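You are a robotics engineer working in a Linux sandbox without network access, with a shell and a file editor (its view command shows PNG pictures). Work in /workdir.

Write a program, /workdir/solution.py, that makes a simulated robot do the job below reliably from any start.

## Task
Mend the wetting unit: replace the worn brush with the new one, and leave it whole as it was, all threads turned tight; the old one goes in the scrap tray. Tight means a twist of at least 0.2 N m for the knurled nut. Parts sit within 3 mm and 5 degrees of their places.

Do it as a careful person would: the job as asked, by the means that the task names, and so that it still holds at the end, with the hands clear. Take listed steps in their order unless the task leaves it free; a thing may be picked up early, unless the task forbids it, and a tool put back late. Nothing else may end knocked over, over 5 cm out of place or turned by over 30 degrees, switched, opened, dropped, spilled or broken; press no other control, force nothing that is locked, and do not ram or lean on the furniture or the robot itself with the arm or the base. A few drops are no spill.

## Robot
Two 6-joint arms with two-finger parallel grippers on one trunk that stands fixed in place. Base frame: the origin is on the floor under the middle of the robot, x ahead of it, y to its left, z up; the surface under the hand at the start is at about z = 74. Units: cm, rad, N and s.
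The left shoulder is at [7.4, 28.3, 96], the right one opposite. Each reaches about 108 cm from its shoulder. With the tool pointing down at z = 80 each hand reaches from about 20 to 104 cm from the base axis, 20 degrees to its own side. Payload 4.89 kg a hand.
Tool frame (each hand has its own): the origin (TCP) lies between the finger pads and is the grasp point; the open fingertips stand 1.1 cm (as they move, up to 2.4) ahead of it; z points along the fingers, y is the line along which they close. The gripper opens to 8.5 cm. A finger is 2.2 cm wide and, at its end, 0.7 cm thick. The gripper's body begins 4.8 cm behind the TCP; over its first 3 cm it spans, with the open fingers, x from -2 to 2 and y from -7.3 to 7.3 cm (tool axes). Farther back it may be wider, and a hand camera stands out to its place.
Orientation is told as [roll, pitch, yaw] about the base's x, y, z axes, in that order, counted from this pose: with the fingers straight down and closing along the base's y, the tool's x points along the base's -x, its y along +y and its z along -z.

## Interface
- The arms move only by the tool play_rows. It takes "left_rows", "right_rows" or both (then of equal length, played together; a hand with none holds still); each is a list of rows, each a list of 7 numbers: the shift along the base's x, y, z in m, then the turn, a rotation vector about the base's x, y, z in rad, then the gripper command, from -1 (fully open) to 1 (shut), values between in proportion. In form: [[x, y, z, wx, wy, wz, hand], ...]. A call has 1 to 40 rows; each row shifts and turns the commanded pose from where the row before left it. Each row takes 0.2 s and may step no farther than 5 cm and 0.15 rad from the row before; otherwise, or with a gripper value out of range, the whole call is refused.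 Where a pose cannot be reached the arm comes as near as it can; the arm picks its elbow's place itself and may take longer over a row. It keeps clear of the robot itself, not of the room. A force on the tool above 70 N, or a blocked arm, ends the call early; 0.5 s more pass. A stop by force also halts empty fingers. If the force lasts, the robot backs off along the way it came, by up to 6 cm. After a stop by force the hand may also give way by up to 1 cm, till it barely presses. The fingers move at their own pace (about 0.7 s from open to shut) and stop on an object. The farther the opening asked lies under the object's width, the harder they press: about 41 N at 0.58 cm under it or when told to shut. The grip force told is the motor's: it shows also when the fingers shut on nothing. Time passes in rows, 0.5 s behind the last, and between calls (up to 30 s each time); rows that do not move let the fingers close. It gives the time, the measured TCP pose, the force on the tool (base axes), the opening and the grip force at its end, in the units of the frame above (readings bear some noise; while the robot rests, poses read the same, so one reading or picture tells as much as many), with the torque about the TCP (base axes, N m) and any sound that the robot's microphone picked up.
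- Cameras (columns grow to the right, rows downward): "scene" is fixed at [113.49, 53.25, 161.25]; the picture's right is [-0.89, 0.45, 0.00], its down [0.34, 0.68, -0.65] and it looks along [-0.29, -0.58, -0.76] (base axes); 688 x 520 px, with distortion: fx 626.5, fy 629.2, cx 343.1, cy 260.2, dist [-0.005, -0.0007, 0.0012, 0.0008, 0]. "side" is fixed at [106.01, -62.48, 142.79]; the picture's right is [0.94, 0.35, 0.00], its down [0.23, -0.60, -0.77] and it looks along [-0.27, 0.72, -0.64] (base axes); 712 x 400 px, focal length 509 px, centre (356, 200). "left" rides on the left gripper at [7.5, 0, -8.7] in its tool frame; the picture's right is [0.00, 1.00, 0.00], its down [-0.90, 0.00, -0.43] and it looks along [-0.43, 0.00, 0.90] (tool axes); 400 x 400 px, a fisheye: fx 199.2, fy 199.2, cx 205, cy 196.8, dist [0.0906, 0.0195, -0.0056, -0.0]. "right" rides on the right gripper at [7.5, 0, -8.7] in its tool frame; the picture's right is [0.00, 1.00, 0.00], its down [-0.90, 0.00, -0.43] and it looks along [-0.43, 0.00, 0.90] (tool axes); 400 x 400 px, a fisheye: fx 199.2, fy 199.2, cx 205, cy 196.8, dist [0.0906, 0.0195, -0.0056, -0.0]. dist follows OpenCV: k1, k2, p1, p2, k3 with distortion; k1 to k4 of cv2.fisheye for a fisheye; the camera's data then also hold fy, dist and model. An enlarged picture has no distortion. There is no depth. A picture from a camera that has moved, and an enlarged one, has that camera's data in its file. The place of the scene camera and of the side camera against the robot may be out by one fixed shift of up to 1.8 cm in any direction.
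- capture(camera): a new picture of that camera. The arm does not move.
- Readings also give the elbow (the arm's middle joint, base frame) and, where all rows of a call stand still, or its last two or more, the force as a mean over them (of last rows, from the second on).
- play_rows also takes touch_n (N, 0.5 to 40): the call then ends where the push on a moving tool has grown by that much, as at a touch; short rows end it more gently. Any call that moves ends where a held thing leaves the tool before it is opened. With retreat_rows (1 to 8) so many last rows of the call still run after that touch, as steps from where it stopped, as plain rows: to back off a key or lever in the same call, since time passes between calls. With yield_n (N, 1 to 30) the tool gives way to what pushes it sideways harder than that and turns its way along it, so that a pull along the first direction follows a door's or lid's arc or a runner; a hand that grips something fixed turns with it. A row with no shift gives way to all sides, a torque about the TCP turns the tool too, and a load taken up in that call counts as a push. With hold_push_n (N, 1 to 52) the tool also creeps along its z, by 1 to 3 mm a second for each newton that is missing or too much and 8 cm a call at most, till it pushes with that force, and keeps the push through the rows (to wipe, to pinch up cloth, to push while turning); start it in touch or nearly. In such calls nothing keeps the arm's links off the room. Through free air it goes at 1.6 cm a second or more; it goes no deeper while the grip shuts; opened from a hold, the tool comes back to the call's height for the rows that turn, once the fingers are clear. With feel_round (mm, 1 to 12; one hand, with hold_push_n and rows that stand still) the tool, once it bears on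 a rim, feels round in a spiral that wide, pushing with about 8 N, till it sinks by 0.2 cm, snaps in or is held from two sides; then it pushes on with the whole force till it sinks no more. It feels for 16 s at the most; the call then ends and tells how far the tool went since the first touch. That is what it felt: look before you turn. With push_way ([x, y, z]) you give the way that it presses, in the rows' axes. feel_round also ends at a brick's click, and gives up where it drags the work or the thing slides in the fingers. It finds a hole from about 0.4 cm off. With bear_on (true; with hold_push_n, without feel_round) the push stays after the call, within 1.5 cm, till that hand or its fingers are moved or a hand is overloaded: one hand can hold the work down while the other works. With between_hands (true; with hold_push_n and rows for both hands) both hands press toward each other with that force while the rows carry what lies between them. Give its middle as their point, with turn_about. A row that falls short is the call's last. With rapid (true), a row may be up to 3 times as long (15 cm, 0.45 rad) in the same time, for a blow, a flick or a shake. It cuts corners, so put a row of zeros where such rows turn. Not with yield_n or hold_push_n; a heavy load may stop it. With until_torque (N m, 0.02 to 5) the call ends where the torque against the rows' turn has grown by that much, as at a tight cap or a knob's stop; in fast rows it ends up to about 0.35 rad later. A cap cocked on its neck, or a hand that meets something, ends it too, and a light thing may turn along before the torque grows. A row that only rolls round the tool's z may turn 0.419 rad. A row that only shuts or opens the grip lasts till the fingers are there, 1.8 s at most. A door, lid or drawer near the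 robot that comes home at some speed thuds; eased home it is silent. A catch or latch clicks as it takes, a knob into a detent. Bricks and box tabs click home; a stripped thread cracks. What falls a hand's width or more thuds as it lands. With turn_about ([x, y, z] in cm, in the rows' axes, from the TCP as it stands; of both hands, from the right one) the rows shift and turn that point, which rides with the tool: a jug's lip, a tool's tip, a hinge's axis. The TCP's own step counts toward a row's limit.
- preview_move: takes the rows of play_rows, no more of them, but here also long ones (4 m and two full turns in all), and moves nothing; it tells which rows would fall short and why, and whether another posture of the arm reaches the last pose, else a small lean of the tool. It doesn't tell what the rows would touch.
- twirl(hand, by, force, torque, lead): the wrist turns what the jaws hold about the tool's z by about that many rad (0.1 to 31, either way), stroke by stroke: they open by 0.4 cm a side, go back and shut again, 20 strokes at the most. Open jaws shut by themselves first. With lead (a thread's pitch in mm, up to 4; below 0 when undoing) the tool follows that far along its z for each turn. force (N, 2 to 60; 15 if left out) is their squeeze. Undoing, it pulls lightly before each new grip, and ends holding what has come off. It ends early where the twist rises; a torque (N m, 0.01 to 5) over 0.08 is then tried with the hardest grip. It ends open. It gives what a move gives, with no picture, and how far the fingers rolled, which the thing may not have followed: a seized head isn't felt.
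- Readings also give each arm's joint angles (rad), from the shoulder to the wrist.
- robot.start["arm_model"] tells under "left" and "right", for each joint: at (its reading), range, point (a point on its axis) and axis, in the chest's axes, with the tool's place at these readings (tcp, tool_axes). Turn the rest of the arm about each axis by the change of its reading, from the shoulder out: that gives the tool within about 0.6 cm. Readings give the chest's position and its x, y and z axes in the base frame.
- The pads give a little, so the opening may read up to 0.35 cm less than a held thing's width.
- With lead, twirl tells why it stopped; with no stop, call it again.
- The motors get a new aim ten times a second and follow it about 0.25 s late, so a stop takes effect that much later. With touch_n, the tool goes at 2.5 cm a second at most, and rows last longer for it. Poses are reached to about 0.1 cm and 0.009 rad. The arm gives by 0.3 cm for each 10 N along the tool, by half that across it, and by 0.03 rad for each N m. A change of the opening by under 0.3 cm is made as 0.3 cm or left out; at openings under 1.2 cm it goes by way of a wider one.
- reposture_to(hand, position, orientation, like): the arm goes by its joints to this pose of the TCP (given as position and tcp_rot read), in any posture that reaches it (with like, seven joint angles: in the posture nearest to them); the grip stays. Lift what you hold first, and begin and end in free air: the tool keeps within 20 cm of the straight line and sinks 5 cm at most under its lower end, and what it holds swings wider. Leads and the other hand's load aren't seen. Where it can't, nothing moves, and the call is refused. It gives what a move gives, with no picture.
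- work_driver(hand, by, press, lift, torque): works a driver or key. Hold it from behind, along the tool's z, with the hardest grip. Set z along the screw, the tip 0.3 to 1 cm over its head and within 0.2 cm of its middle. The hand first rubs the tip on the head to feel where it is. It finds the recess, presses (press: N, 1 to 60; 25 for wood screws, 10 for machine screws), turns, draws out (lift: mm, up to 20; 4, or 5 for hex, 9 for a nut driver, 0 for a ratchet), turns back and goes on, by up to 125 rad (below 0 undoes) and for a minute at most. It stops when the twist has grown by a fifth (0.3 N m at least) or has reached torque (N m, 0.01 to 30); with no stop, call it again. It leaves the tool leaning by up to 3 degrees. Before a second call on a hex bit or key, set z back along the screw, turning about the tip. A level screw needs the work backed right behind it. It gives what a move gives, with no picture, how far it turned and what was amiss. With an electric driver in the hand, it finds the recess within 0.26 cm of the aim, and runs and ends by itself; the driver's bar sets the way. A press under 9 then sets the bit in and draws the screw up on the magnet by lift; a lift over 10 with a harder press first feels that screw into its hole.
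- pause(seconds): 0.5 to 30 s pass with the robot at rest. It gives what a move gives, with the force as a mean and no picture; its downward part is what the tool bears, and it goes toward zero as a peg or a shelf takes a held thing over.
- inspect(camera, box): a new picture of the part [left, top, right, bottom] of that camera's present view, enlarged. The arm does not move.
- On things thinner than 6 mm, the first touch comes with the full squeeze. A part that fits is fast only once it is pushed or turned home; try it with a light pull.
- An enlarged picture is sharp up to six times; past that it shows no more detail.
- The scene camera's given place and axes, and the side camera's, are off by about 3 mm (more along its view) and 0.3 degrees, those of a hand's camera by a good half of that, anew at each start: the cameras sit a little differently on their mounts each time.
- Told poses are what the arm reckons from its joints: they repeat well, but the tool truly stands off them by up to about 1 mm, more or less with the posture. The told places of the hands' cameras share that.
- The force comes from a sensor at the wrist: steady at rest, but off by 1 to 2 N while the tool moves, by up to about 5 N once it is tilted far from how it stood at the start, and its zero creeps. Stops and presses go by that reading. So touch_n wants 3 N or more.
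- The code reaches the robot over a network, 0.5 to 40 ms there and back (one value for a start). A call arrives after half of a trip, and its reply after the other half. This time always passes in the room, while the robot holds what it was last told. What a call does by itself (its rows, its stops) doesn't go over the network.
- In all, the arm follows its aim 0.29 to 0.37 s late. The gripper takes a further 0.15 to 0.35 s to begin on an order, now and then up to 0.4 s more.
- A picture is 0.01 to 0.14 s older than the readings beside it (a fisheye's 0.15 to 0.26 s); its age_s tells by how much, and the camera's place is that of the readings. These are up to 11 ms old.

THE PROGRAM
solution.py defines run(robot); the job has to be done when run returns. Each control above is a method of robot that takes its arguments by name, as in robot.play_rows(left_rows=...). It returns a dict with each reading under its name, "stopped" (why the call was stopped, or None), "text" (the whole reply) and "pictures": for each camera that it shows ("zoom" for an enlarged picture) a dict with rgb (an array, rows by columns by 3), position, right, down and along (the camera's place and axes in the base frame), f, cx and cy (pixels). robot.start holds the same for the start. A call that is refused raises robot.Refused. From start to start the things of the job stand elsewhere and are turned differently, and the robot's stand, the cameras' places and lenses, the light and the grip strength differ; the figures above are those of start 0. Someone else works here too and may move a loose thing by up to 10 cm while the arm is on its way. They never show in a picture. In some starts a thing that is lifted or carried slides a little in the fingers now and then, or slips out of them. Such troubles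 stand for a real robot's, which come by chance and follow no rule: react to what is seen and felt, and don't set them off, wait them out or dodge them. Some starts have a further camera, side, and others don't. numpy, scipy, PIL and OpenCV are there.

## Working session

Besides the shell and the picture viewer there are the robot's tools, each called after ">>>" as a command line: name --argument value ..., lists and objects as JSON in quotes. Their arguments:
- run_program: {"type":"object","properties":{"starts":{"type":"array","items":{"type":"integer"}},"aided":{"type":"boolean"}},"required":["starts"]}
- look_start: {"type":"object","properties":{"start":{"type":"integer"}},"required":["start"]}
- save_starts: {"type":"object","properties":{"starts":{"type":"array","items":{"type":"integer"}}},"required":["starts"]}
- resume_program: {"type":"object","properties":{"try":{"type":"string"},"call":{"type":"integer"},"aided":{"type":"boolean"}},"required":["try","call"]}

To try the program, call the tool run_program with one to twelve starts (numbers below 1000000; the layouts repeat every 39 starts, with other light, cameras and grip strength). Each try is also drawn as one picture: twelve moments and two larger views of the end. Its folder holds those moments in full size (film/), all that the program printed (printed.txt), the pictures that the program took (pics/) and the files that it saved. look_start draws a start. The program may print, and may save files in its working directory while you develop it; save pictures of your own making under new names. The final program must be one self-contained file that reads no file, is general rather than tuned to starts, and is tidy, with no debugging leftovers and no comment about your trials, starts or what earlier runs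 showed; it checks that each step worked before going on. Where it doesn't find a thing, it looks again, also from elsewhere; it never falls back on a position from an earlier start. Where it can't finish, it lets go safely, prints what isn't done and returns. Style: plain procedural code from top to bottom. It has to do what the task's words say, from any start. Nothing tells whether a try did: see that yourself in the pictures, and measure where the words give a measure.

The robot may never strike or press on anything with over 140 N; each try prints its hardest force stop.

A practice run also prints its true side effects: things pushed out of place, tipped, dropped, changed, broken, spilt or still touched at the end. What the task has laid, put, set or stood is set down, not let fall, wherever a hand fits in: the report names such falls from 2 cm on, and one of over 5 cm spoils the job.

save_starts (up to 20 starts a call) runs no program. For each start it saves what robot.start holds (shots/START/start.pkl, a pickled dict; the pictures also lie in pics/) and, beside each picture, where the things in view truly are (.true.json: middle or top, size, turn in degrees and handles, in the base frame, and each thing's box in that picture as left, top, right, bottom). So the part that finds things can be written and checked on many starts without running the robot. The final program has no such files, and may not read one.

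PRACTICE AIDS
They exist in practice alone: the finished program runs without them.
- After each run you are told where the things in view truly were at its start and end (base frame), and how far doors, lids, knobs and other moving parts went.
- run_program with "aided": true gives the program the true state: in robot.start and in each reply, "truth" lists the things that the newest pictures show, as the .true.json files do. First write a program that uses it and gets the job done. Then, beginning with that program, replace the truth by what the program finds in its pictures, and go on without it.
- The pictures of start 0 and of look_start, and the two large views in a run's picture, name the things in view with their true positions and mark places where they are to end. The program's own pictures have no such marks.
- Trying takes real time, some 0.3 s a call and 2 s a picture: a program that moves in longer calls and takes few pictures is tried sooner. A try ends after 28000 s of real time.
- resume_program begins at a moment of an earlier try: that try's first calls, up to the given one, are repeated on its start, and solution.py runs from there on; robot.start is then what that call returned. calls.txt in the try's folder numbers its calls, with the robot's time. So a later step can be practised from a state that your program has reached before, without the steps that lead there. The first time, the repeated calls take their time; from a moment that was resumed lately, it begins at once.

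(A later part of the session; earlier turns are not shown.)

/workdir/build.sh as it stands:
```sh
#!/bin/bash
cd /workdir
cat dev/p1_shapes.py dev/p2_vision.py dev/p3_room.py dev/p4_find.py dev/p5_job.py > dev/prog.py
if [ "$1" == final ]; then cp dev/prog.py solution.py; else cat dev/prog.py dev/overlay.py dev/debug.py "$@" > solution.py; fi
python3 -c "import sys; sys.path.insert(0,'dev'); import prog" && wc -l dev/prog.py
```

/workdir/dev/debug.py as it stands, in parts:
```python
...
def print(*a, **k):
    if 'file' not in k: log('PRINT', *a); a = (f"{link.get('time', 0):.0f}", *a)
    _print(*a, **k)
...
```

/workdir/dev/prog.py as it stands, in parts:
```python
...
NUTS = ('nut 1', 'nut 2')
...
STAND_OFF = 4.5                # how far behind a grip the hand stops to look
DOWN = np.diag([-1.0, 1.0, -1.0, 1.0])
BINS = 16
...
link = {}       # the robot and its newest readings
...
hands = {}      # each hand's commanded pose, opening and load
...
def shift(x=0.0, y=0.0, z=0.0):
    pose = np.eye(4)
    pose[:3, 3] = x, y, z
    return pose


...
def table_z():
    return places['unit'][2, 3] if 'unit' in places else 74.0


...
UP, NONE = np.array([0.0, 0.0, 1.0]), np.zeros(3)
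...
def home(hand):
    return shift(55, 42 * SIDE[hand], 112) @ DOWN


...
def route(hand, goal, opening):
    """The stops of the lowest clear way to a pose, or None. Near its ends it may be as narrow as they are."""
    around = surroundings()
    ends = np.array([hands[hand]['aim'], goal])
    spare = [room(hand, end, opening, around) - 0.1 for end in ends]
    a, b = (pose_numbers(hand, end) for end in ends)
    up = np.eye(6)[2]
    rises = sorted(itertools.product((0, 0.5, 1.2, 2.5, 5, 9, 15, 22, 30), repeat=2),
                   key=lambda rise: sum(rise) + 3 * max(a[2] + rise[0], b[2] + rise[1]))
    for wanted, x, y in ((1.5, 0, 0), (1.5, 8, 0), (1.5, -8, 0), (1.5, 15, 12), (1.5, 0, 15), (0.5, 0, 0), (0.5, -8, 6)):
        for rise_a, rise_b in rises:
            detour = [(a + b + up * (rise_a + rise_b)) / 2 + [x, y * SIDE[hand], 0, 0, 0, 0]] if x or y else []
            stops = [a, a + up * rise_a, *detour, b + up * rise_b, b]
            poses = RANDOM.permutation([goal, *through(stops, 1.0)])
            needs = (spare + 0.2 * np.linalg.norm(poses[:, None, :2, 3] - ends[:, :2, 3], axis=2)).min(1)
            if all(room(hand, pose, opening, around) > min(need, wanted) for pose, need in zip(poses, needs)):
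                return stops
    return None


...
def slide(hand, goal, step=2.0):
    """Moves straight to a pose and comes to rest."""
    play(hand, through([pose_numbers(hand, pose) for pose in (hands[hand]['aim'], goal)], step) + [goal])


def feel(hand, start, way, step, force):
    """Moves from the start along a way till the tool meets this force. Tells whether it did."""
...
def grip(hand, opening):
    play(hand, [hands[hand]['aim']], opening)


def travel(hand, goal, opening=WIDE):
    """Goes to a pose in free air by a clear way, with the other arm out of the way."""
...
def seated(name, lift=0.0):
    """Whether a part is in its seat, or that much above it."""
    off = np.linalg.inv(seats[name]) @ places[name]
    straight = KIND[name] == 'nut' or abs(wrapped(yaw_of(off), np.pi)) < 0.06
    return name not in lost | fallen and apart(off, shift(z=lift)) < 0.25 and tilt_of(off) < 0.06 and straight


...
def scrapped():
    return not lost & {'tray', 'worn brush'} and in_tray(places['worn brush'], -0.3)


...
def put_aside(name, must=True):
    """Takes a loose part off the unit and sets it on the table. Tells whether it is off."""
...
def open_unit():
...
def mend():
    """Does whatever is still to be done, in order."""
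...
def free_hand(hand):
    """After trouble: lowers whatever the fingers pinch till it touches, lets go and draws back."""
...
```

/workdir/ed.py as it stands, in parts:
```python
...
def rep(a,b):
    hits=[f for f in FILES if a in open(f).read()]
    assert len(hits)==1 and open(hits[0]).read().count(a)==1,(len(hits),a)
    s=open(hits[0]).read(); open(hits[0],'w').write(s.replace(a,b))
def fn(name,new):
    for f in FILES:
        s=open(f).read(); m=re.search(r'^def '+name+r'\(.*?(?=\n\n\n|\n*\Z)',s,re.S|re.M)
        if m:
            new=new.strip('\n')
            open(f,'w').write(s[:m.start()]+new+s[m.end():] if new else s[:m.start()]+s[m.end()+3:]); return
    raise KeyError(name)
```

```bash
cd /workdir && cat dev/p5_job.py
```

```text
# ---------------------------------------------------------------------------- carrying
# A grasp is a cost, the tool's pose on the part before the grip and after it, and the width gripped.

def grasps_of(width, face, depth, yaws, offsets, extra=0.0, at=np.eye(4)):
    """Ways to grip a part squarely across this width, on faces of this half length and half height."""
    grasps, points = [], filled([(0, 0, 0, face[0], 0, face[1])], 0.2)
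    for pitch, offset, less in itertools.product(np.radians(range(-180, 180, 10)), offsets, np.arange(7) * 0.15):
        tip = turn(y=pitch) @ shift(offset, 0, less - depth)
        x, _, z = carried(np.linalg.inv(tip), points).T
        bite = np.minimum(1.1 - np.abs(x), z).max()
        if bite > 0.42:
            poses = [at @ turn(z=yaw) @ tip @ shift(z=tip_ahead(width)) @ DOWN for yaw in yaws]
            grasps += [(extra + 2 * abs(offset) ** 0.5 + 6 * less + 3 / bite ** 2, pose, pose, width) for pose in poses]
    return grasps


def tipping_grasps():
    """Ways to grip a far brush with the hand leant over its side; the pads tip it square as they shut."""
    grasps, boxes = [], hand_solid(4.0)
    for yaw, pitch, lean in itertools.product((0, np.pi), np.radians(range(-50, 51, 10)), (-0.28, -0.14, 0.14, 0.28)):
        held = turn(z=yaw) @ turn(y=pitch) @ shift(z=2.1) @ DOWN
        before = turn(x=lean) @ held
        grasps.append((8 + 15 * abs(lean), shift(z=0.2 - FOOT['brush'] - lowest(boxes, before)) @ before, held, 3.0))
    return grasps


ENDWISE = (0, np.pi)
SPINS = [turn(z=spin) for spin in np.arange(24) * np.pi / 12]
GRASPS = {'nut': [*((cost, spin @ pose, pose, width) for cost, pose, _, width
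                    in grasps_of(2.72, (0, 0.45), 0.74, [np.pi / 2], (0, -0.4, 0.4, -0.8, 0.8)) for spin in SPINS),
                  *grasps_of(1.7, (0.5, 0.5), 0.9, ENDWISE, (0, -0.4, 0.4), 8, shift(z=-0.3) @ turn(x=np.pi / 2))],
          'plate': [grasp for x in (0, -3.5, 3.5, -5.5, 5.5)
                    for grasp in grasps_of(4.8, (1.3, 0.5), 0.29, ENDWISE, [0], x * x / 2, shift(x))],
          'brush': [*(grasp for x in (0, -2.4, 2.4)
                      for grasp in grasps_of(3.0, (1.5, 0.9), 0.47, ENDWISE, [0], abs(x), shift(x))),
                    *grasps_of(7.8, (1.0, 0.6), 0.6, (-np.pi / 2, np.pi / 2), (0, -0.4, 0.4), 10),
                    *grasps_of(4.7, (2.0, 0.7), 0.4, ENDWISE, [0], 20, shift(z=1.45) @ turn(x=np.pi / 2)),
                    *grasps_of(1.4, (3.0, 1.0), 0.9, ENDWISE, [0], 25, shift(z=2.6))]}
# The tilts at which a part is let go on the table, the wanted ones first. Under 40 degrees it comes to stand.
LAYINGS = {'nut': ([0, 10], [90, 100], [180]), 'plate': ([0],), 'brush': ([0, 15, 30], [90, 105])}
# Where to try next when a part doesn't go into its seat.
HOPS = [shift(radius * np.cos(a), radius * np.sin(a)) for radius, count in ((0, 1), (0.1, 7), (0.2, 7))
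        for a in np.arange(count) * 6 * np.pi / count]


def way_in(hand, pose, width, around):
    """Whether the hand can come in along its axis to grip or let go at this pose."""
    return all(room(hand, pose @ shift(z=-back), width + 1.0, around, False) > 0.12 + 0.1 * back
               for back in np.linspace(0, STAND_OFF, 4))


def leaning(poses):
    """What it costs that the tool leans from straight down."""
    lean = np.arccos(np.clip(-poses[:, 2, 2], -1, 1))
    return 13 * lean + 10 * lean ** 2


def best_carry(name, goals, near, fitter=None):
    """The easiest (hand, grasp, goal) that takes a part to one of the goals, or None.

    A part that goes into a seat is fitted by the given hand, held upright.
    """
    around = surroundings(name)
    holder = loaded_hand()
    if holder:
        held = np.linalg.inv(hands[holder]['hold'])
        options = [(0.0, holder, (0.0, held, held, hands[holder]['width']))]
    else:
        grasps = GRASPS[KIND[name]] + (tipping_grasps() if KIND[name] == 'brush' and stands(name) else [])
        starts = places[name] @ np.array([grasp[1] for grasp in grasps])
        costs = RANDOM.uniform(0, link['doubt'], len(grasps)) + [grasp[0] for grasp in grasps] + leaning(starts)
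        widths = np.array([grasp[3] for grasp in grasps])
        for width in set(widths):
            costs[(widths == width) & (lowest(hand_solid(width + 1.0), starts) < table_z() + 0.12)] = np.inf
        options = [option for hand in hands for option in
                   zip(costs + strain(hand, starts) + apart(hands[hand]['aim'], places[name]) / 25,
                       itertools.repeat(hand), grasps)]
    distances = np.linalg.norm(goals[:, :2, 3] - near[:2, 3], axis=1) + 12 * goals[:, 2, 3]
    best, least = None, np.inf
    for cost, hand, grasp in sorted(options, key=lambda option: option[0]):
        if cost >= least:
            break
        start, width = places[name] @ grasp[1], grasp[3]
        fit = goals[:, 2] @ grasp[2][:, 2] < -np.cos(0.2 if fitter else MOST_LEAN)
        if not fit.any() or fitter not in (None, hand) or not (holder or way_in(hand, start, width, around)):
            continue
        ends = goals[fit] @ grasp[2]
        ends[:, 2, 3] += 0.4 * (ends[:, 2, 2] > -0.95)
        turns = np.arccos(np.clip(ends[:, :3, 1] @ start[:3, 1], -1, 1))
        totals = cost + distances[fit] - distances.min() + strain(hand, ends) + 0.7 * leaning(ends) + 3 * turns
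        order = np.argsort(totals)
        for i in (*order[:40], *order[40:600:7]):
            if totals[i] < least and way_in(hand, ends[i], width, around):
                best, least = (hand, grasp, goals[fit][i]), totals[i]
    return best


def free_spots(name, tilts, hand, clearance):
    """Poses on the table at these tilts that keep a part clear of all else, within this hand's easy reach."""
    around, kind = surroundings(name), KIND[name]
    x, y, z = places['unit'][:3, 3]
    spots = np.array([shift(x + dx, y + dy, z) for dx in np.arange(-20, 21, 2.5) for dy in np.arange(-40, 41, 2.5)])
    tools = spots @ shift(z=2.3) @ DOWN
    spots = spots[(strain(hand, tools) < 6) & [arm_room(hand, pose, around) > 0.2 for pose in tools]]
    spots = np.concatenate([spots @ spin @ resting(kind, tilt)
                            for spin in SPINS[::2] for tilt in {*tilts, *np.negative(tilts)}])
    outline = spots[:, :2, :3] @ filled(SOLID[kind], 2.5).T + spots[:, :2, 3:]
    distances = cKDTree(around.data[:, :2]).query(outline.transpose(0, 2, 1), distance_upper_bound=clearance)[0]
    return spots[np.isinf(distances.min(1))]


def with_elbow_room(name, spots, hand):
    """Those of the poses at which this hand can lean to both sides, as it must to right a part."""
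    around = surroundings(name)
    leans = [shift(z=0.8) @ turn(x=0.8 * way) @ level(0, 0, 3, -way * np.pi / 2) @ DOWN for way in (-1, 1)]
    return spots[[all(room(hand, level(*spot[:3, 3], yaw_of(spot)) @ lean, 3.0, around, False) > 0.5 for lean in leans)
                  for spot in spots]]


def carry_to_table(name, hand, near, clearance):
    """The easiest carry to a free spot where this hand can take the part up again, upright if that can be."""
    near = shift(*RANDOM.normal(0, link['doubt'], 2)) @ near
    layings = LAYINGS[KIND[name]]
    for i, tilts in enumerate(layings + layings[1:]):
        spots = free_spots(name, tilts, hand, max(clearance - link['doubt'] / 4, 2.0))
        carry = best_carry(name, with_elbow_room(name, spots, hand) if 0 < i < len(layings) else spots, near)
        if carry:
            return carry
    return None


def rise_to_clear(hand, pose):
    """How far above this pose the load is clear of everything."""
    around = surroundings()
    return next((rise for rise in np.arange(1.25, 7.0, 0.25)
                 if room(hand, shift(z=rise) @ pose, hands[hand]['width'], around) > 0.9), 4.0)


def check_grip(hand, name, width):
    if abs(link[hand + '_grip_width'] - width) > 0.3:
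        lost.add(name)
        raise Trouble(f'the fingers did not get the {name}')


def stand_before(hand, name, grasp, opening):
    """Brings the open hand to just before a part and sees whether that is still there."""
    travel(hand, places[name] @ grasp @ shift(z=-STAND_OFF), opening)
    if locate(hand, name) > 0.9:
        raise Trouble(f'the {name} has been moved')


def move_in(hand, name, pose):
    """Brings the open fingers from just before a part to either side of it."""
    slide(hand, pose @ shift(z=0.5 - STAND_OFF))
    if feel(hand, trimmed(hand), pose[:3, 2] * (STAND_OFF - 0.5), 0.45, 6):
        lost.add(name)
        raise Trouble(f'the fingers met something on their way to the {name}')


def pick(hand, name, grasp):
    _, before, held, width = grasp
    stand_before(hand, name, before, width + 1.0)
    move_in(hand, name, places[name] @ before)
    grip(hand, 0.0)
    check_grip(hand, name, width)
    hold = np.linalg.inv(held)
    places[name] = shift(z=0.43 * width * tilt_of(before @ hold)) @ places[name]
    hold[0, 3], _, hold[2, 3] = (np.linalg.inv(tool(hand)) @ places[name])[:3, 3]
    hands[hand].update(load=name, hold=hold, width=link[hand + '_grip_width'])
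    start = hands[hand]['aim']
    if feel(hand, start, UP * rise_to_clear(hand, start), 0.3, 12):
        slide(hand, start, 0.3)
        let_go(hand)
        lost.add(name)
        raise Trouble(f'the {name} is caught')


def let_go(hand):
    """Opens the fingers a little and draws them back."""
    hands[hand]['load'] = None
    grip(hand, link[hand + '_grip_width'] + 1.0)
    slide(hand, hands[hand]['aim'] @ shift(z=-STAND_OFF), 1.5)


def feel_round(hand):
    """Rubs a load that stands on the rim of its seat round in a small spiral till it sinks."""
    link.update(link['robot'].play_rows(**{hand + '_rows': [[0, 0, 0, 0, 0, 0, 1]]}, hold_push_n=5, feel_round=4))
    hands[hand]['aim'] = tool(hand)
    grip(hand, 0.0)


def fit_in(hand, name, goal, rise):
    """Lowers the load into its seat by touch. Where it stops too high, it tries again a little to the side."""
    for hop in HOPS:
        look_in_hand(hand)
        slide(hand, shift(z=rise - 0.4) @ hop @ goal @ np.linalg.inv(hands[hand]['hold']))
        start = trimmed(hand)
        if feel(hand, start, -UP * (rise + 0.4), 0.1, 3.5):
            first = (places[name] - goal)[2, 3]
            if 0.3 < first < 1.3 and name != 'plate':
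                feel_round(hand)
            if (places[name] - goal)[2, 3] < np.clip(first - 0.5, 0.3, 0.5):
                return
        slide(hand, shift(z=(start - hands[hand]['aim'])[2, 3] + 0.4) @ hands[hand]['aim'], 0.5)
    raise Trouble(f'the {name} does not go down into its seat')


def lay_down(hand, name, goal):
    """Lowers the load till it touches, the last of the way slowly."""
    start, height = hands[hand]['aim'], (places[name] - goal)[2, 3]
    if not feel(hand, start, -UP * (height - 1.0), 0.45, 6):
        feel(hand, hands[hand]['aim'], -UP * 1.8, 0.1, 3.5)
    if (places[name] - goal)[2, 3] > 0.8:
        slide(hand, start, 1.0)
        look_in_hand(hand)
        raise Trouble(f'the {name} does not go all the way down')


def put(hand, name, goal, fitted):
    """Sets the load down, lets go and sees how it lies."""
    end, floor = goal @ np.linalg.inv(hands[hand]['hold']), lowest(SOLID[KIND[name]], goal)
    rise = max(rise_to_clear(hand, end), table_z() + 4.0 - floor)
    travel(hand, shift(z=rise) @ end)
    if apart(goal, places['tray']) < 5 and locate(hand, 'tray', 0.4) > 0.5:
        raise Trouble('the tray has been moved')
    if fitted:
        fit_in(hand, name, goal, rise)
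    else:
        lay_down(hand, name, goal)
    let_go(hand)
    fallen.discard(name)
    places[name] = level(*goal[:2, 3], floor + FOOT[KIND[name]], yaw_of(goal)) if tilt_of(goal) < 0.7 else goal
    if tilt_of(goal) > 0.4 or tilt_of(end @ DOWN) > 0.4:
        lost.add(name)
        find(name)
    else:
        locate(hand, name)


def open_way(name, around):
    """The shortest free shift that takes a part to where the fingers fit round it, or None."""
    hand, start, boxes = nearest_hand(places[name]), places[name], SOLID[KIND[name]]
    grasps = [(start @ pose, width) for cost, pose, _, width in GRASPS[KIND[name]]
              if cost < 15 and start[2] @ pose[:, 2] < -0.99]
    least = min(gap(boxes, shift(z=0.4) @ start, around), 0) - 0.1
    for length, a in itertools.product((2, 3.5, 5, 8), yaw_of(places['unit']) + RANDOM.permutation(24) * np.pi / 12):
        way = length * np.array([np.cos(a), np.sin(a), 0])
        if (all(gap(boxes, shift(*way * part + 0.4 * UP) @ start, around) > least for part in np.linspace(0, 1, 8))
                and any(way_in(hand, shift(*0.7 * way) @ pose, width, around) for pose, width in grasps)):
            return way
    return None


def drag(name):
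    """Draws a part that no grip can get at into the open, with the shut fingertips on top of it."""
    hand, around = nearest_hand(places[name]), surroundings(name)
    way = open_way(name, around)
    if way is None:
        return
    points = carried(places[name], CLOUD[KIND[name]])
    top = points[np.linalg.norm(points[:, :2] - places[name][:2, 3], axis=1) < 1.0, 2].max()
    presses = [level(*places[name][:2, 3], top + tip_ahead(0), yaw_of(places['unit']) + yaw) @ DOWN
               for yaw in np.arange(12) * np.pi / 6]
    spare = [min(room(hand, shift(*way * part) @ press, 0, around) for part in (0, 0.5, 1)) for press in presses]
    if max(spare) > 0:
        travel(hand, shift(z=3) @ presses[np.argmax(spare)], 0.0)
        if feel(hand, trimmed(hand), -3.6 * UP, 0.1, 4):
            slide(hand, shift(z=-0.2) @ hands[hand]['aim'])
            feel(hand, hands[hand]['aim'], way, 0.2, 15)
        slide(hand, shift(z=STAND_OFF) @ hands[hand]['aim'])


def carry_out(name, carry, fitted=False):
    if carry is None:
        if name not in loads():
            lost.add(name)
            drag(name)
        raise Trouble(f'no hand can carry the {name} from where it lies')
    hand, grasp, goal = carry
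    if not hands[hand]['load']:
        pick(hand, name, grasp)
    put(hand, name, goal, fitted)


def bring(name, goals, fitted):
    """Takes a part to one of the goals; by way of the table if it needs another hand, another grip or righting."""
    hand = fitters[name] if fitted else nearest_hand(goals[0])
    for _ in range(6):
        carry = best_carry(name, np.array(goals), goals[0], hand if fitted else None)
        if carry:
            return carry_out(name, carry, fitted)
        carry_out(name, carry_to_table(name, hand, (places[name] + goals[0]) / 2, 4.5))
    raise Trouble(f'the {name} cannot be brought to its place')


# ---------------------------------------------------------------------------- the nuts
# A stroke is half a turn that begins and ends with the fingers on either side of the bristles' line.

NUT_GRASP = shift(z=1.65) @ DOWN


def go_back(hand, angle, start):
    """Lets go of a nut, rolls back above the bristles and comes down round it again."""
    aim = hands[hand]['aim']
    over = shift(z=1.8) @ aim
    play(hand, [aim, over, over, *rolled(over, angle), shift(z=1.0) @ start, start], 3.5)


def unscrew(name):
    """Undoes a nut till it follows a light pull, and lifts it off its stud."""
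    hand, grasp = fitters[name], turn(z=np.pi) @ NUT_GRASP
    places[name] = level(*places[name][:3, 3], yaw_of(places['unit']))
    stand_before(hand, name, grasp, 3.6)
    if threads[name]:
        seats[name] = places[name]
    move_in(hand, name, places[name] @ grasp)
    threads[name] = False
    start = hands[hand]['aim']
    for _ in range(30):
        weight = link[hand + '_ft_force'][2]
        rise = min(PITCH / 2, seats[name][2, 3] + THREAD - places[name][2, 3])
        stroke = rolled(start, np.pi)
        pulled = shift(z=rise + 0.22) @ stroke[-1]
        play(hand, [start, *stroke, pulled], 0.0)
        check_grip(hand, name, 2.7)
        start, places[name] = shift(z=rise) @ start, shift(z=rise) @ places[name]
        if link[hand + '_ft_force'][2] > weight - 3 and not feel(hand, pulled, UP * 0.4, 0.07, 5):
            del threads[name]
            hands[hand].update(load=name, hold=np.linalg.inv(NUT_GRASP), width=link[hand + '_grip_width'])
            return slide(hand, shift(z=1.5) @ pulled, 0.4)
        go_back(hand, -np.pi, start)
    raise Trouble(f'the {name} does not come off its thread')


def tighten(hand, zero):
    """Turns the gripped nut on in small steps. Gives the twist that two readings have borne out."""
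    twists = [0.0, 0.0]
    while sorted(twists)[-2] < TWIST and len(twists) < (18 if max(twists) > 0.1 else 6):
        play(hand, [hands[hand]['aim'] @ turn(z=0.05)] * 2)
        twists.append(link[hand + '_moment'][2] - zero)
    return sorted(twists)[-2]


def screw_on(name):
    """Runs a nut down its stud, turns it tight by the measured twist and checks that it sits on the plate."""
    hand, left = fitters[name], THREAD
    places[name] = shift(z=left) @ seats[name]
    travel(hand, places[name] @ NUT_GRASP @ shift(z=-STAND_OFF), 3.6)
    move_in(hand, name, places[name] @ NUT_GRASP)
    threads[name] = False
    start = hands[hand]['aim']
    for _ in range(30):
        zero = link[hand + '_moment'][2]
        pressed = shift(z=-0.14) @ start
        stiff = play(hand, [start, pressed, *rolled(pressed, -np.pi, 0.085 if left < 0.1 else 0.4)], 0.0,
                     until_torque=0.15)
        check_grip(hand, name, 2.7)
        twist = tighten(hand, zero) if stiff or link[hand + '_moment'][2] - zero > 0.15 else 0.0
        if twist >= TWIST_ENOUGH:
            break
        sink = min(PITCH / 2, left)
        start, left = shift(z=-sink) @ start, left - sink
        go_back(hand, wrapped(yaw_of(start) - yaw_of(hands[hand]['aim']) - 2) + 2, start)
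    grip(hand, 3.2)
    slide(hand, shift(z=STAND_OFF) @ hands[hand]['aim'], 1.5)
    places[name] = seats[name]
    locate(hand, name, rise=0.25)
    if twist < TWIST_ENOUGH or not seated(name):
        raise Trouble(f'the {name} is not tight on the plate')
    threads[name] = True
    print(f'The {name} is tight at {twist:.2f} N m.')


# ---------------------------------------------------------------------------- the job

def seated(name, lift=0.0):
    """Whether a part is in its seat, or that much above it."""
    off = np.linalg.inv(seats[name]) @ places[name]
    straight = KIND[name] == 'nut' or abs(wrapped(yaw_of(off), np.pi)) < 0.06
    return name not in lost | fallen and apart(off, shift(z=lift)) < 0.25 and tilt_of(off) < 0.06 and straight


def in_tray(pose, margin):
    """Whether a brush at this pose lies inside the tray's walls by this margin."""
    points = carried(np.linalg.inv(places['tray']) @ pose, CLOUD['brush'])
    return (np.abs(points[:, :2]) < (6.2 - margin, 4.7 - margin)).all() and points[:, 2].min() < -0.6


def scrapped():
    return not lost & {'tray', 'worn brush'} and in_tray(places['worn brush'], -0.3)


def in_the_way(name):
    """Whether a part lies on or in the unit anywhere but in its place."""
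    return on_unit(name) and name not in threads and not seated(name, THREAD if name in NUTS else 0.0)


def put_aside(name, must=True):
    """Takes a loose part off the unit and sets it on the table. Tells whether it is off."""
    if on_unit(name):
        keep_track()
        carry = carry_to_table(name, fitters[name], places[name], 3.0)
        if carry or must:
            carry_out(name, carry)
    return not on_unit(name)


def set_load_down():
    hand = loaded_hand()
    if hand:
        name = hands[hand]['load']
        carry_out(name, carry_to_table(name, hand, places[name], 3.0))


def open_unit():
    for name in NUTS:
        if name in threads:
            unscrew(name)
        put_aside(name, must=False)
    put_aside('plate')
    for name in NUTS:
        put_aside(name)


def scrap_worn_brush():
    """Sets the worn brush on the tray's floor: flat, or on an edge if the hand has to lean to get there."""
    keep_track()
    leans = [turn(x, y) for x in (0, -0.35, 0.35) for y in (0, -0.3, 0.3)] + [turn(np.pi / 2), turn(-np.pi / 2)]
    rests = [shift(z=TRAY_FLOOR - FOOT['tray'] - lowest(SOLID['brush'], lean)) @ lean for lean in leans]
    goals = [places['tray'] @ level(x, y, 0, yaw) @ rest for x in (0, -1, 1, -2, 2) for y in (0, -1, 1, -2, 2)
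             for yaw in np.arange(24) * np.pi / 12 for rest in rests]
    bring('worn brush', [goal for goal in goals if in_tray(goal, 0.6)], False)


def mend():
    """Does whatever is still to be done, in order."""
    if 'tray' not in places.keys() | lost:
        survey()
    for name in sorted(lost):
        find(name)
    if link['doubt'] or 'worn brush' not in loads():
        set_load_down()
    if not (scrapped() and seated('new brush')) or any(in_the_way(name) and not put_aside(name, must=False) for name in NUTS):
        open_unit()
    if not scrapped():
        scrap_worn_brush()
    if not seated('new brush'):
        keep_track()
        bring('new brush', [seats['new brush'] @ turn(z=yaw) for yaw in (0, np.pi)], True)
    if not (scrapped() and seated('new brush')):
        raise Trouble('a brush is not in its place')
    if not seated('plate'):
        bring('plate', [seats['plate']], True)
    if not seated('plate'):
        raise Trouble('the plate is not in its place')
    for name in NUTS:
        if threads.get(name) is False:
            unscrew(name)
        if name not in threads:
            if not seated(name, THREAD):
                bring(name, [seats[name] @ level(0, 0, THREAD, yaw) for yaw in np.arange(12) * np.pi / 6], True)
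            screw_on(name)
    hand = nearest_hand(places['tray'])
    stand_over(hand, places['tray'][:3, 3], 16)
    for name in ('tray', 'worn brush'):
        locate(hand, name, 0.35)
    if undone():
        raise Trouble('the last look shows something out of place')


def undone():
    """The steps that are not known to be done."""
    if not {'tray', 'new brush'} <= places.keys():
        return ['finding the unit, the tray and the new brush']
    checks = {'the worn brush in the tray': scrapped(), 'the new brush in its seat': seated('new brush'),
              'the plate in its place': seated('plate'),
              **{f'{name} tight': threads.get(name) and seated(name) for name in NUTS}}
    return [step for step, done in checks.items() if not done]


def free_hand(hand):
    """After trouble: lowers whatever the fingers pinch till it touches, lets go and draws back."""
    state = hands[hand]
    if state['load'] or state['aim'][2, 3] > table_z() + 14:
        return
    if state['opening'] == 0 and link[hand + '_grip_width'] > 0.4:
        feel(hand, state['aim'], UP * (table_z() + 2.3 - state['aim'][2, 3]), 0.15, 3.5)
        grip(hand, link[hand + '_grip_width'] + 1.0)
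    slide(hand, state['aim'] @ shift(z=-np.clip(table_z() + 11.5 - state['aim'][2, 3], 0, 8)), 1.0)


def run(robot):
    for state in (link, cameras, hands, places, seats, fitters, threads, lost, fallen):
        state.clear()
    link.update(robot.start, robot=robot, doubt=0.0)
    for hand in SIDE:
        base = link['chest position'] + np.array(link['arm_model'][hand]['point'][0]) @ link['chest axes']
        hands[hand] = {'base': base, 'aim': tool(hand), 'opening': WIDE, 'load': None}
        slide(hand, shift(z=(home(hand) - tool(hand))[2, 3]) @ tool(hand), 4.0)
        slide(hand, home(hand), 4.0)
    for camera in sorted(robot.start['pictures'], key=lambda camera: camera in hands):
        set_up_camera(camera)

    troubles = []
    while len(troubles) < 25 and all(troubles.count(trouble) < 5 for trouble in troubles):
        try:
            for hand in hands:
                free_hand(hand)
            mend()
            break
        except (Trouble, robot.Refused) as trouble:
            print('Trouble:', trouble)
            link['doubt'] = 4.0 * troubles.count(str(trouble))
            troubles.append(str(trouble))

    for hand in hands:
        try:
            hands[hand]['load'] = None
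            free_hand(hand)
            travel(hand, home(hand))
        except (Trouble, robot.Refused) as trouble:
            print('Trouble:', trouble)
    print('Not done: ' + ', '.join(undone()) if undone() else 'The wetting unit is mended.')
```

```bash
cd /workdir && cat dev/debug.py && cat dev/x3.py && cat sm.py && cat lg.py && ls runs | tail -30
```

```text
# ================= DEBUG
import time as _time, traceback as _tb
_log = open('log.txt', 'w'); _n = [0]; _depth = [0]; _T = {}
def log(*a):
    print(f"{link.get('time', 0):6.1f}", '  ' * _depth[0], *a, file=_log, flush=True)
def fmt(x):
    if isinstance(x, np.ndarray) and x.shape == (4, 4):
        return f'<{x[0,3]:.2f} {x[1,3]:.2f} {x[2,3]:.2f} y{np.degrees(yaw_of(x)):.1f} t{np.degrees(tilt_of(x)):.1f}>'
    if isinstance(x, np.ndarray): return str(x.round(2)) if x.size < 7 else f'[{len(x)}]'
    if isinstance(x, (list,)): return f'[{len(x)}]'
    if isinstance(x, tuple): return '(' + ' '.join(map(fmt, x)) + ')'
    if isinstance(x, dict): return '{pic}' if 'rgb' in x else str({k: fmt(v) for k, v in x.items()})
    if isinstance(x, (float, np.floating)): return f'{x:.2f}'
    return str(x)
_TN = {'nut 1': 'knurled nut', 'nut 2': 'knurled nut', 'plate': 'clamp plate', 'tray': 'scrap tray', 'both nuts': 'clamp plate'}
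def true_of(name, pose):
    c = [t for t in link.get('truth', []) if t['name'] == _TN.get(name, name) and 'centre' in t]
    if not c: return ''
    t = min(c, key=lambda t: np.linalg.norm(np.array(t['centre']) - pose[:3, 3]))
    return f"TRUE {t['centre']} y{t['yaw']} t{t.get('tilt')}"
def trace(fname):
    f = globals()[fname]
    def g(*a, **k):
        if fname in ('pick', 'screw_on', 'find', 'put_aside', 'unscrew', 'bring', 'put'): save_state()
        log(fname, f'@{_calls[0]}', *map(fmt, a)); _depth[0] += 1; t = _time.process_time()
        try:
            r = f(*a, **k)
        finally:
            _depth[0] -= 1
        t = _time.process_time() - t
        if r is not None or t > 3: log(' ->', fmt(r), f'cpu {t:.1f}' if t > 1 else '')
        return r
    globals()[fname] = g
for _f in ('survey drag find spot_from_afar spot_from_near best_carry pick put bring unscrew screw_on put_aside open_unit mend').split(): trace(_f)
_refine = refine
def refine(name, pictures, pose, spread, *a, **k):
    r, s = _refine(name, pictures, pose, spread, *a, **k)
    _n[0] += 1
    who = _tb.extract_stack()[-2].name
    if who == 'look_in_hand' and spread[2] > 0:
        _T['alt'] = _T.get('alt', '') + f' {s:.2f}' + fmt((r - pose)[:3, 3]) + f't{np.degrees(tilt_of(r)):.1f}'
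        if spread[4] > .1: log('   alt', _T.pop('alt'))
        return r, s
    if who != 'best_pose': note(who, name, pictures, pose, spread, a, k, r, s)
    return r, s
_best_pose = best_pose
def best_pose(name, pictures, spot, tilts=None):
    r, s = _best_pose(name, pictures, spot, tilts)
    note('tumbled' if tilts is None else 'level', name, pictures, shift(*spot), None, (), {}, r, s)
    return r, s
def note(who, name, pictures, pose, spread, a, k, r, s):
    log(f'fit#{_n[0]}', who, name, f'{s:.2f}', fmt(r), 'd', fmt((r - pose)[:3, 3]), true_of(name, r))
    _pk.dump((who, name, [{k_: v for k_, v in p.items() if k_ in ('rgb','position','right','down','along','f','cx','cy','white','share')} for p in pictures], pose, spread, a, k, r, s, link.get('truth'), dict(places), set(lost), {h: tool(h) for h in hands}), open(f'fit{_n[0]:03d}.pkl', 'wb'))
    ims = [overlay(name, p, r, f'{_n[0]} {s:.2f}') for p in pictures]
    cv2.imwrite(f'fit{_n[0]:03d}.jpg', np.hstack([cv2.resize(i, (int(i.shape[1] * 500 / i.shape[0]), 500), interpolation=cv2.INTER_AREA) for i in ims])[..., ::-1])
_play = play
def play(hand, poses, opening=None, **limit):
    try:
        return _play(hand, poses, opening, **limit)
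    except Trouble as e:
        log('TROUBLE in play', e); raise
    finally:
        F, M = link[hand + '_ft_force'], link[hand + '_moment']
        if link['stopped'] or np.linalg.norm(F) > 12 or abs(M[2]) > .1 or 'short' in link['text']:
            log('play', [s.name for s in _tb.extract_stack()[-4:-1] if s.name not in ('slide', 'g')][-1], hand, fmt(tool(hand) @ DOWN), 'F', F, 'M', M, 'w', link[hand + '_grip_width'], (link['stopped'] or '').split('):')[-1][:25], 'SHORT' if 'short' in link['text'] else '')
_print = print
def print(*a, **k):
    if 'file' not in k: log('PRINT', *a); a = (f"{link.get('time', 0):.0f}", *a)
    _print(*a, **k)
_set_up = set_up_camera
def set_up_camera(c):
    _set_up(c); log(c, 'white', cameras[c]['white'], 'at', fmt(cameras[c]['position']))

import pickle as _pk, base64 as _b64
_calls = [0]
class _Counted:
    def __init__(self, robot): self._r = robot; self.start = robot.start; self.Refused = robot.Refused
    def __getattr__(self, k):
        f = getattr(self._r, k)
        def g(**kw):
            _calls[0] += 1
            return f(**kw)
        return g
def save_state():
    cams = {c: {**v, 'rgb': v['rgb'].shape} for c, v in cameras.items()}
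    _pk.dump((cams, hands, places, seats, fitters, threads, lost, {k: v for k, v in link.items() if k.startswith(('left', 'right'))}), open(f'state{_calls[0]:04d}.pkl', 'wb'))
def load_state(robot, blob, n):
    for d, v in zip((cameras, hands, places, seats, fitters, threads, lost, link), _pk.loads(_b64.b64decode(blob))): d.update(v)
    for v in cameras.values(): v['rgb'] = np.zeros(v['rgb'], np.uint8)
    link.update(robot.start, robot=_Counted(robot), doubt=0.0); _calls[0] = n
_run = run
def run(robot): _run(_Counted(robot))

# ===== practice only: let things fall on purpose to exercise the recovery
_D = {'left': None, 'n': 0, 'count': {}}
DROP_P, DROP_MAX = 0.6, 6
_play2 = play
def play(hand, poses, opening=None, **limit):
    state = hands[hand]
    if 'rng' not in _D: _D['rng'] = np.random.default_rng(int(abs(link['robot'].start['pictures']['scene']['position'][0]) * 100))
    if link['time'] > 1150: raise SystemError('practice time')
    if not loaded_hand(): _D['left'] = None
    if state['load']:
        name = state['load']
        if _D['left'] is None:
            go = _D['rng'].uniform() < DROP_P and _D['n'] < DROP_MAX and name not in fallen and _D['count'].get(name, 0) < 2 and tilt_of(places[name]) < .2
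            _D['left'] = _D['rng'].uniform(4 if name in NUTS else 1.5, 12 if name in NUTS else 18) if go else 1e9
        for i, (a, b) in enumerate(zip([state['aim'], *poses], poses)):
            _D['left'] -= apart(a, b)
            if _D['left'] < 0:
                if i and _play2(hand, poses[:i], opening, **limit): return True
                state['load'] = None; _D['n'] += 1; _D['count'][name] = _D['count'].get(name, 0) + 1
                log('DROP', name, fmt(places[name]))
                _play2(hand, [state['aim']] if limit else poses[i:i + 2], state['width'] + 1.0)
                lost.add(name); fallen.add(name)
                raise Trouble(f'practice drop {_D["n"]} {name}')
    return _play2(hand, poses, opening, **limit)
def screw_on(name):
    threads[name] = True; places[name] = seats[name]
_fit_in = fit_in
def fit_in(hand, name, goal, rise):
    a = _D['rng'].uniform(0, 6.3)
    _fit_in(hand, name, goal if name == 'plate' else shift(.15 * np.cos(a), .15 * np.sin(a)) @ goal, rise)
def feel_round(hand):
    a = tool(hand); t = link['time']
    link.update(link['robot'].play_rows(**{hand + '_rows': [[0, 0, 0, 0, 0, 0, 1]]}, hold_push_n=5, feel_round=4))
    log('ROUND', fmt((tool(hand) - a)[:3, 3]), round(link['time'] - t, 1), link[hand + '_ft_force'], link['stopped'], '|', link['text'][-250:].replace('\n', ' '))
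    hands[hand]['aim'] = tool(hand)
    grip(hand, 0.0)
import sys,re,glob
for run in sys.argv[1:]:
    print('==',run); hops=0; out=[]
    L=open(run+'/log.txt').read().splitlines()
    for i,l in enumerate(L):
        t=l[:6].strip().split('.')[0]; b=re.sub(r' +',' ',l[6:].strip()); b=re.sub(r' d \[.*?\]','',b)
        if b.startswith('put @'):
            n=0
            for m in L[i+1:]:
                if 'look_in_hand' in m: n+=1
                elif not re.search('alt|play|locate tray|ROUND',m): break
            if n>1: out.append(f'{t} {n} tries {b[:70]}')
        elif b.startswith('pick') and (not re.search(r't1[78]0.0> <.*t1[78]0.0>',b) or float(re.search(r'\(([\d.]+)',b).group(1))>5): out.append(t+' '+re.sub(r'> <.*?>','>',b))
        elif re.match(r'DROP|drag|ROUND|fit#\d+ tumbled',b) or (b.startswith('PRINT') and 'practice' not in b and 'tight at' not in b):
            if 'tumbled' in b: b=b.replace('tumbled ','')+' lev '+' '.join(re.search(r'(\d\.\d\d) <.* (t\d+)\.\d>',L[i-1]).groups())
            if 'ROUND' in b: b=b[:36]
            out.append(t+' '+b)
        elif b.startswith('play'):
            F=eval(re.search(r'F (\[.*?\])',b).group(1))
            if sum(f*f for f in F)>400: out.append(t+' '+b[:110])
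    print('\n'.join(out))
import sys,re
run,a,b=sys.argv[1],float(sys.argv[2]),float(sys.argv[3])
pat=sys.argv[4] if len(sys.argv)>4 else '.'
for l in open(f'/workdir/runs/{run}/log.txt'):
    try: t=float(l[:6])
    except: continue
    if a<=t<=b and re.search(pat,l) and not re.search(r'-> True|put_aside|open_unit',l):
        l=re.sub(r' +',' ',l.strip()); l=l.replace('play play ','').replace('the force on the tool ch','touch'); print(l[:170])
013_start1
013_start2
013_start3
013_start4
013_start5
014_start0
015_start12
015_start14
015_start15
015_start17
015_start18
015_start3
015_start4
015_start5
016_start1
016_start14
016_start18
016_start3
017_start1
017_start14
017_start18
017_start6
018_start1
018_start12
018_start19
018_start6
019_start1
019_start12
019_start19
019_start6
```

```bash
cd /workdir && grep -h -A4 "TROUBLE in play the .* slipped" runs/01[5-7]_start*/log.txt | cut -c1-190 | sed 's/  */ /g' | head -50
```

```text
 287.6 TROUBLE in play the plate slipped from the fingers
 287.6 play travel right <86.60 -30.66 83.52 y75.8 t0.4> F [-0.1, -0.4, -0.6] M [0.03, 0.0, 0.01] w 2.11 the held thing left the 
 287.6 PRINT Trouble: the plate slipped from the fingers
 295.2 play feel right <86.58 -30.71 78.74 y75.8 t0.3> F [-0.1, -1.1, 1.7] M [0.12, 0.05, 0.02] w 0.0 the force on the tool ch 
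 298.9 mend @130
--
 381.2 TROUBLE in play the worn brush slipped from the fingers
 381.2 PRINT Trouble: the worn brush slipped from the fingers
 382.6 play feel left <80.12 19.81 78.29 y119.9 t0.1> F [0.0, -0.9, 0.1] M [0.1, -0.02, -0.03] w 1.4 the force on the tool ch 
 386.5 mend @187
 386.5 find @187 worn brush
--
 136.9 TROUBLE in play the nut 1 slipped from the fingers
 136.9 play travel right <74.01 -27.47 82.95 y90.0 t0.1> F [-0.5, -0.1, 0.2] M [0.02, -0.09, 0.01] w 0.0 the held thing left the 
 136.9 PRINT Trouble: the nut 1 slipped from the fingers
 138.6 mend @70
 138.6 find @70 nut 1
--
 308.5 TROUBLE in play the worn brush slipped from the fingers
 308.5 play feel left <68.98 -4.92 79.84 y89.2 t0.3> F [0.2, -0.6, -1.0] M [0.1, 0.02, -0.02] w 1.4 the held thing left the 
 308.5 PRINT Trouble: the worn brush slipped from the fingers
 310.4 play feel left <68.99 -4.93 79.51 y89.2 t0.3> F [0.5, -0.5, -0.1] M [0.08, 0.05, 0.01] w 1.4 the force on the tool ch 
 313.9 mend @141
--
 285.8 TROUBLE in play the plate slipped from the fingers
 285.8 play play right <79.05 -9.90 83.35 y89.9 t0.2> F [-0.1, 0.1, 0.8] M [-0.02, -0.02, -0.01] w 3.52 the held thing left the 
 285.8 PRINT Trouble: the plate slipped from the fingers
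 288.5 play play right <79.10 -9.90 82.35 y89.9 t0.2> F [-0.3, -0.2, 1.3] M [0.01, 0.0, 0.02] w 0.0 the force on the tool ch 
 291.8 mend @124
--
 627.1 TROUBLE in play the new brush slipped from the fingers
 627.1 play play right <72.70 -27.77 81.19 y-71.2 t42.3> F [0.8, 3.4, -0.2] M [-0.35, 0.04, -0.17] w 4.31 the held thing left the 
 627.1 PRINT Trouble: the new brush slipped from the fingers
 634.6 play play right <72.66 -27.75 76.51 y-71.2 t42.3> F [0.8, 3.9, 0.7] M [-0.37, -0.01, -0.19] w 0.0 the force on the tool ch 
 635.9 play play right <72.67 -27.75 76.61 y-71.1 t42.3> F [0.5, 3.7, 2.2] M [-0.3, -0.06, -0.16] w 0.99 
--
 684.5 TROUBLE in play the new brush slipped from the fingers
 684.5 play play right <73.12 -27.94 101.90 y-149.8 t59.6> F [0.6, 4.2, -0.9] M [-0.24, -0.13, -0.4] w 3.67 the held thing left the 
 684.5 PRINT Trouble: the new brush slipped from the fingers
 684.5 mend @302
 684.5 find @302 new brush
```

```bash
cd /workdir && cat ed.py && cat > /tmp/e1.py <<'EOF'
import sys; sys.path.insert(0,'/workdir')
from ed import *
fn('free_hand', '''def free_hand(hand):
    """After trouble: lowers whatever the fingers pinch till it touches, lets go and draws back."""
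    state = hands[hand]
    if state['load']:
        return
    if state['opening'] == 0:
        grip(hand, 0.0)
        if link[hand + '_grip_width'] > 0.4:
            feel(hand, state['aim'], UP * (table_z() + 2.3 - state['aim'][2, 3]), 0.15, 3.5)
            grip(hand, link[hand + '_grip_width'] + 1.0)
    back = min(table_z() + 11.5 - state['aim'][2, 3], 8.0)
    if back > 0:
        slide(hand, state['aim'] @ shift(z=-back), 1.0)


def withdraw(hand):
    hands[hand]['load'] = None
    free_hand(hand)
    travel(hand, home(hand))


def attempt(step, *arguments):
    """Runs a step. Gives what went wrong in it, or None."""
    try:
        step(*arguments)
    except (Trouble, link['robot'].Refused) as trouble:
        print('Trouble:', trouble)
        return str(trouble)
    return None
''')
rep('''    troubles = []
    while len(troubles) < 25 and all(troubles.count(trouble) < 5 for trouble in troubles):
        try:
            for hand in hands:
                free_hand(hand)
            mend()
            break
        except (Trouble, robot.Refused) as trouble:
            print('Trouble:', trouble)
            link['doubt'] = 4.0 * troubles.count(str(trouble))
            troubles.append(str(trouble))

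    for hand in hands:
        try:
            hands[hand]['load'] = None
            free_hand(hand)
            travel(hand, home(hand))
        except (Trouble, robot.Refused) as trouble:
            print('Trouble:', trouble)
''', '''    # The more often the same trouble comes back, the greater the doubt and the more the next try differs.
    troubles = []
    while len(troubles) < 25 and link['doubt'] < 16:
        trouble = attempt(mend)
        if trouble is None:
            break
        link['doubt'] = 4.0 * troubles.count(trouble)
        troubles.append(trouble)

    attempt(set_load_down)
    for hand in sorted(hands, key=lambda hand: hands[hand]['aim'][2, 3]):
        attempt(withdraw, hand)
''')
rep('''    """Does whatever is still to be done, in order."""
''', '''    """Does whatever is still to be done, in order."""
    for hand in hands:
        free_hand(hand)
''')
rep('''    if not (scrapped() and seated('new brush')) or any(in_the_way(name) and not put_aside(name, must=False) for name in NUTS):
        open_unit()
''', '''    if not brush_changed() or any(in_the_way(name) and not put_aside(name, must=False) for name in NUTS):
        open_unit()
''')
rep('''    if not (scrapped() and seated('new brush')):
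        raise''', '''    if not brush_changed():
        raise''')
rep('''def in_the_way(name):''', '''def brush_changed():
    return scrapped() and seated('new brush')


def in_the_way(name):''')
rep('''    for wanted, x, y in ((1.5, 0, 0), (1.5, 8, 0), (1.5, -8, 0), (1.5, 15, 12), (1.5, 0, 15), (0.5, 0, 0), (0.5, -8, 6)):
''', '''    for wanted, x, y in DETOURS:
''')
rep('''DOWN = np.diag''', '''# The ways tried to a pose: the clearance wanted, and how far ahead and outward each swerves.
DETOURS = ((1.5, 0, 0), (1.5, 8, 0), (1.5, -8, 0), (1.5, 15, 12), (1.5, 0, 15), (0.5, 0, 0), (0.5, -8, 6))
DOWN = np.diag''')
EOF
python3 /tmp/e1.py && ./build.sh && awk 'length>120' dev/prog.py
```

```text
import re,glob
FILES=sorted(glob.glob('/workdir/dev/p[0-9]_*.py'))
def rep(a,b):
    hits=[f for f in FILES if a in open(f).read()]
    assert len(hits)==1 and open(hits[0]).read().count(a)==1,(len(hits),a)
    s=open(hits[0]).read(); open(hits[0],'w').write(s.replace(a,b))
def fn(name,new):
    for f in FILES:
        s=open(f).read(); m=re.search(r'^def '+name+r'\(.*?(?=\n\n\n|\n*\Z)',s,re.S|re.M)
        if m:
            new=new.strip('\n')
            open(f,'w').write(s[:m.start()]+new+s[m.end():] if new else s[:m.start()]+s[m.end()+3:]); return
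    raise KeyError(name)
1492 dev/prog.py
```

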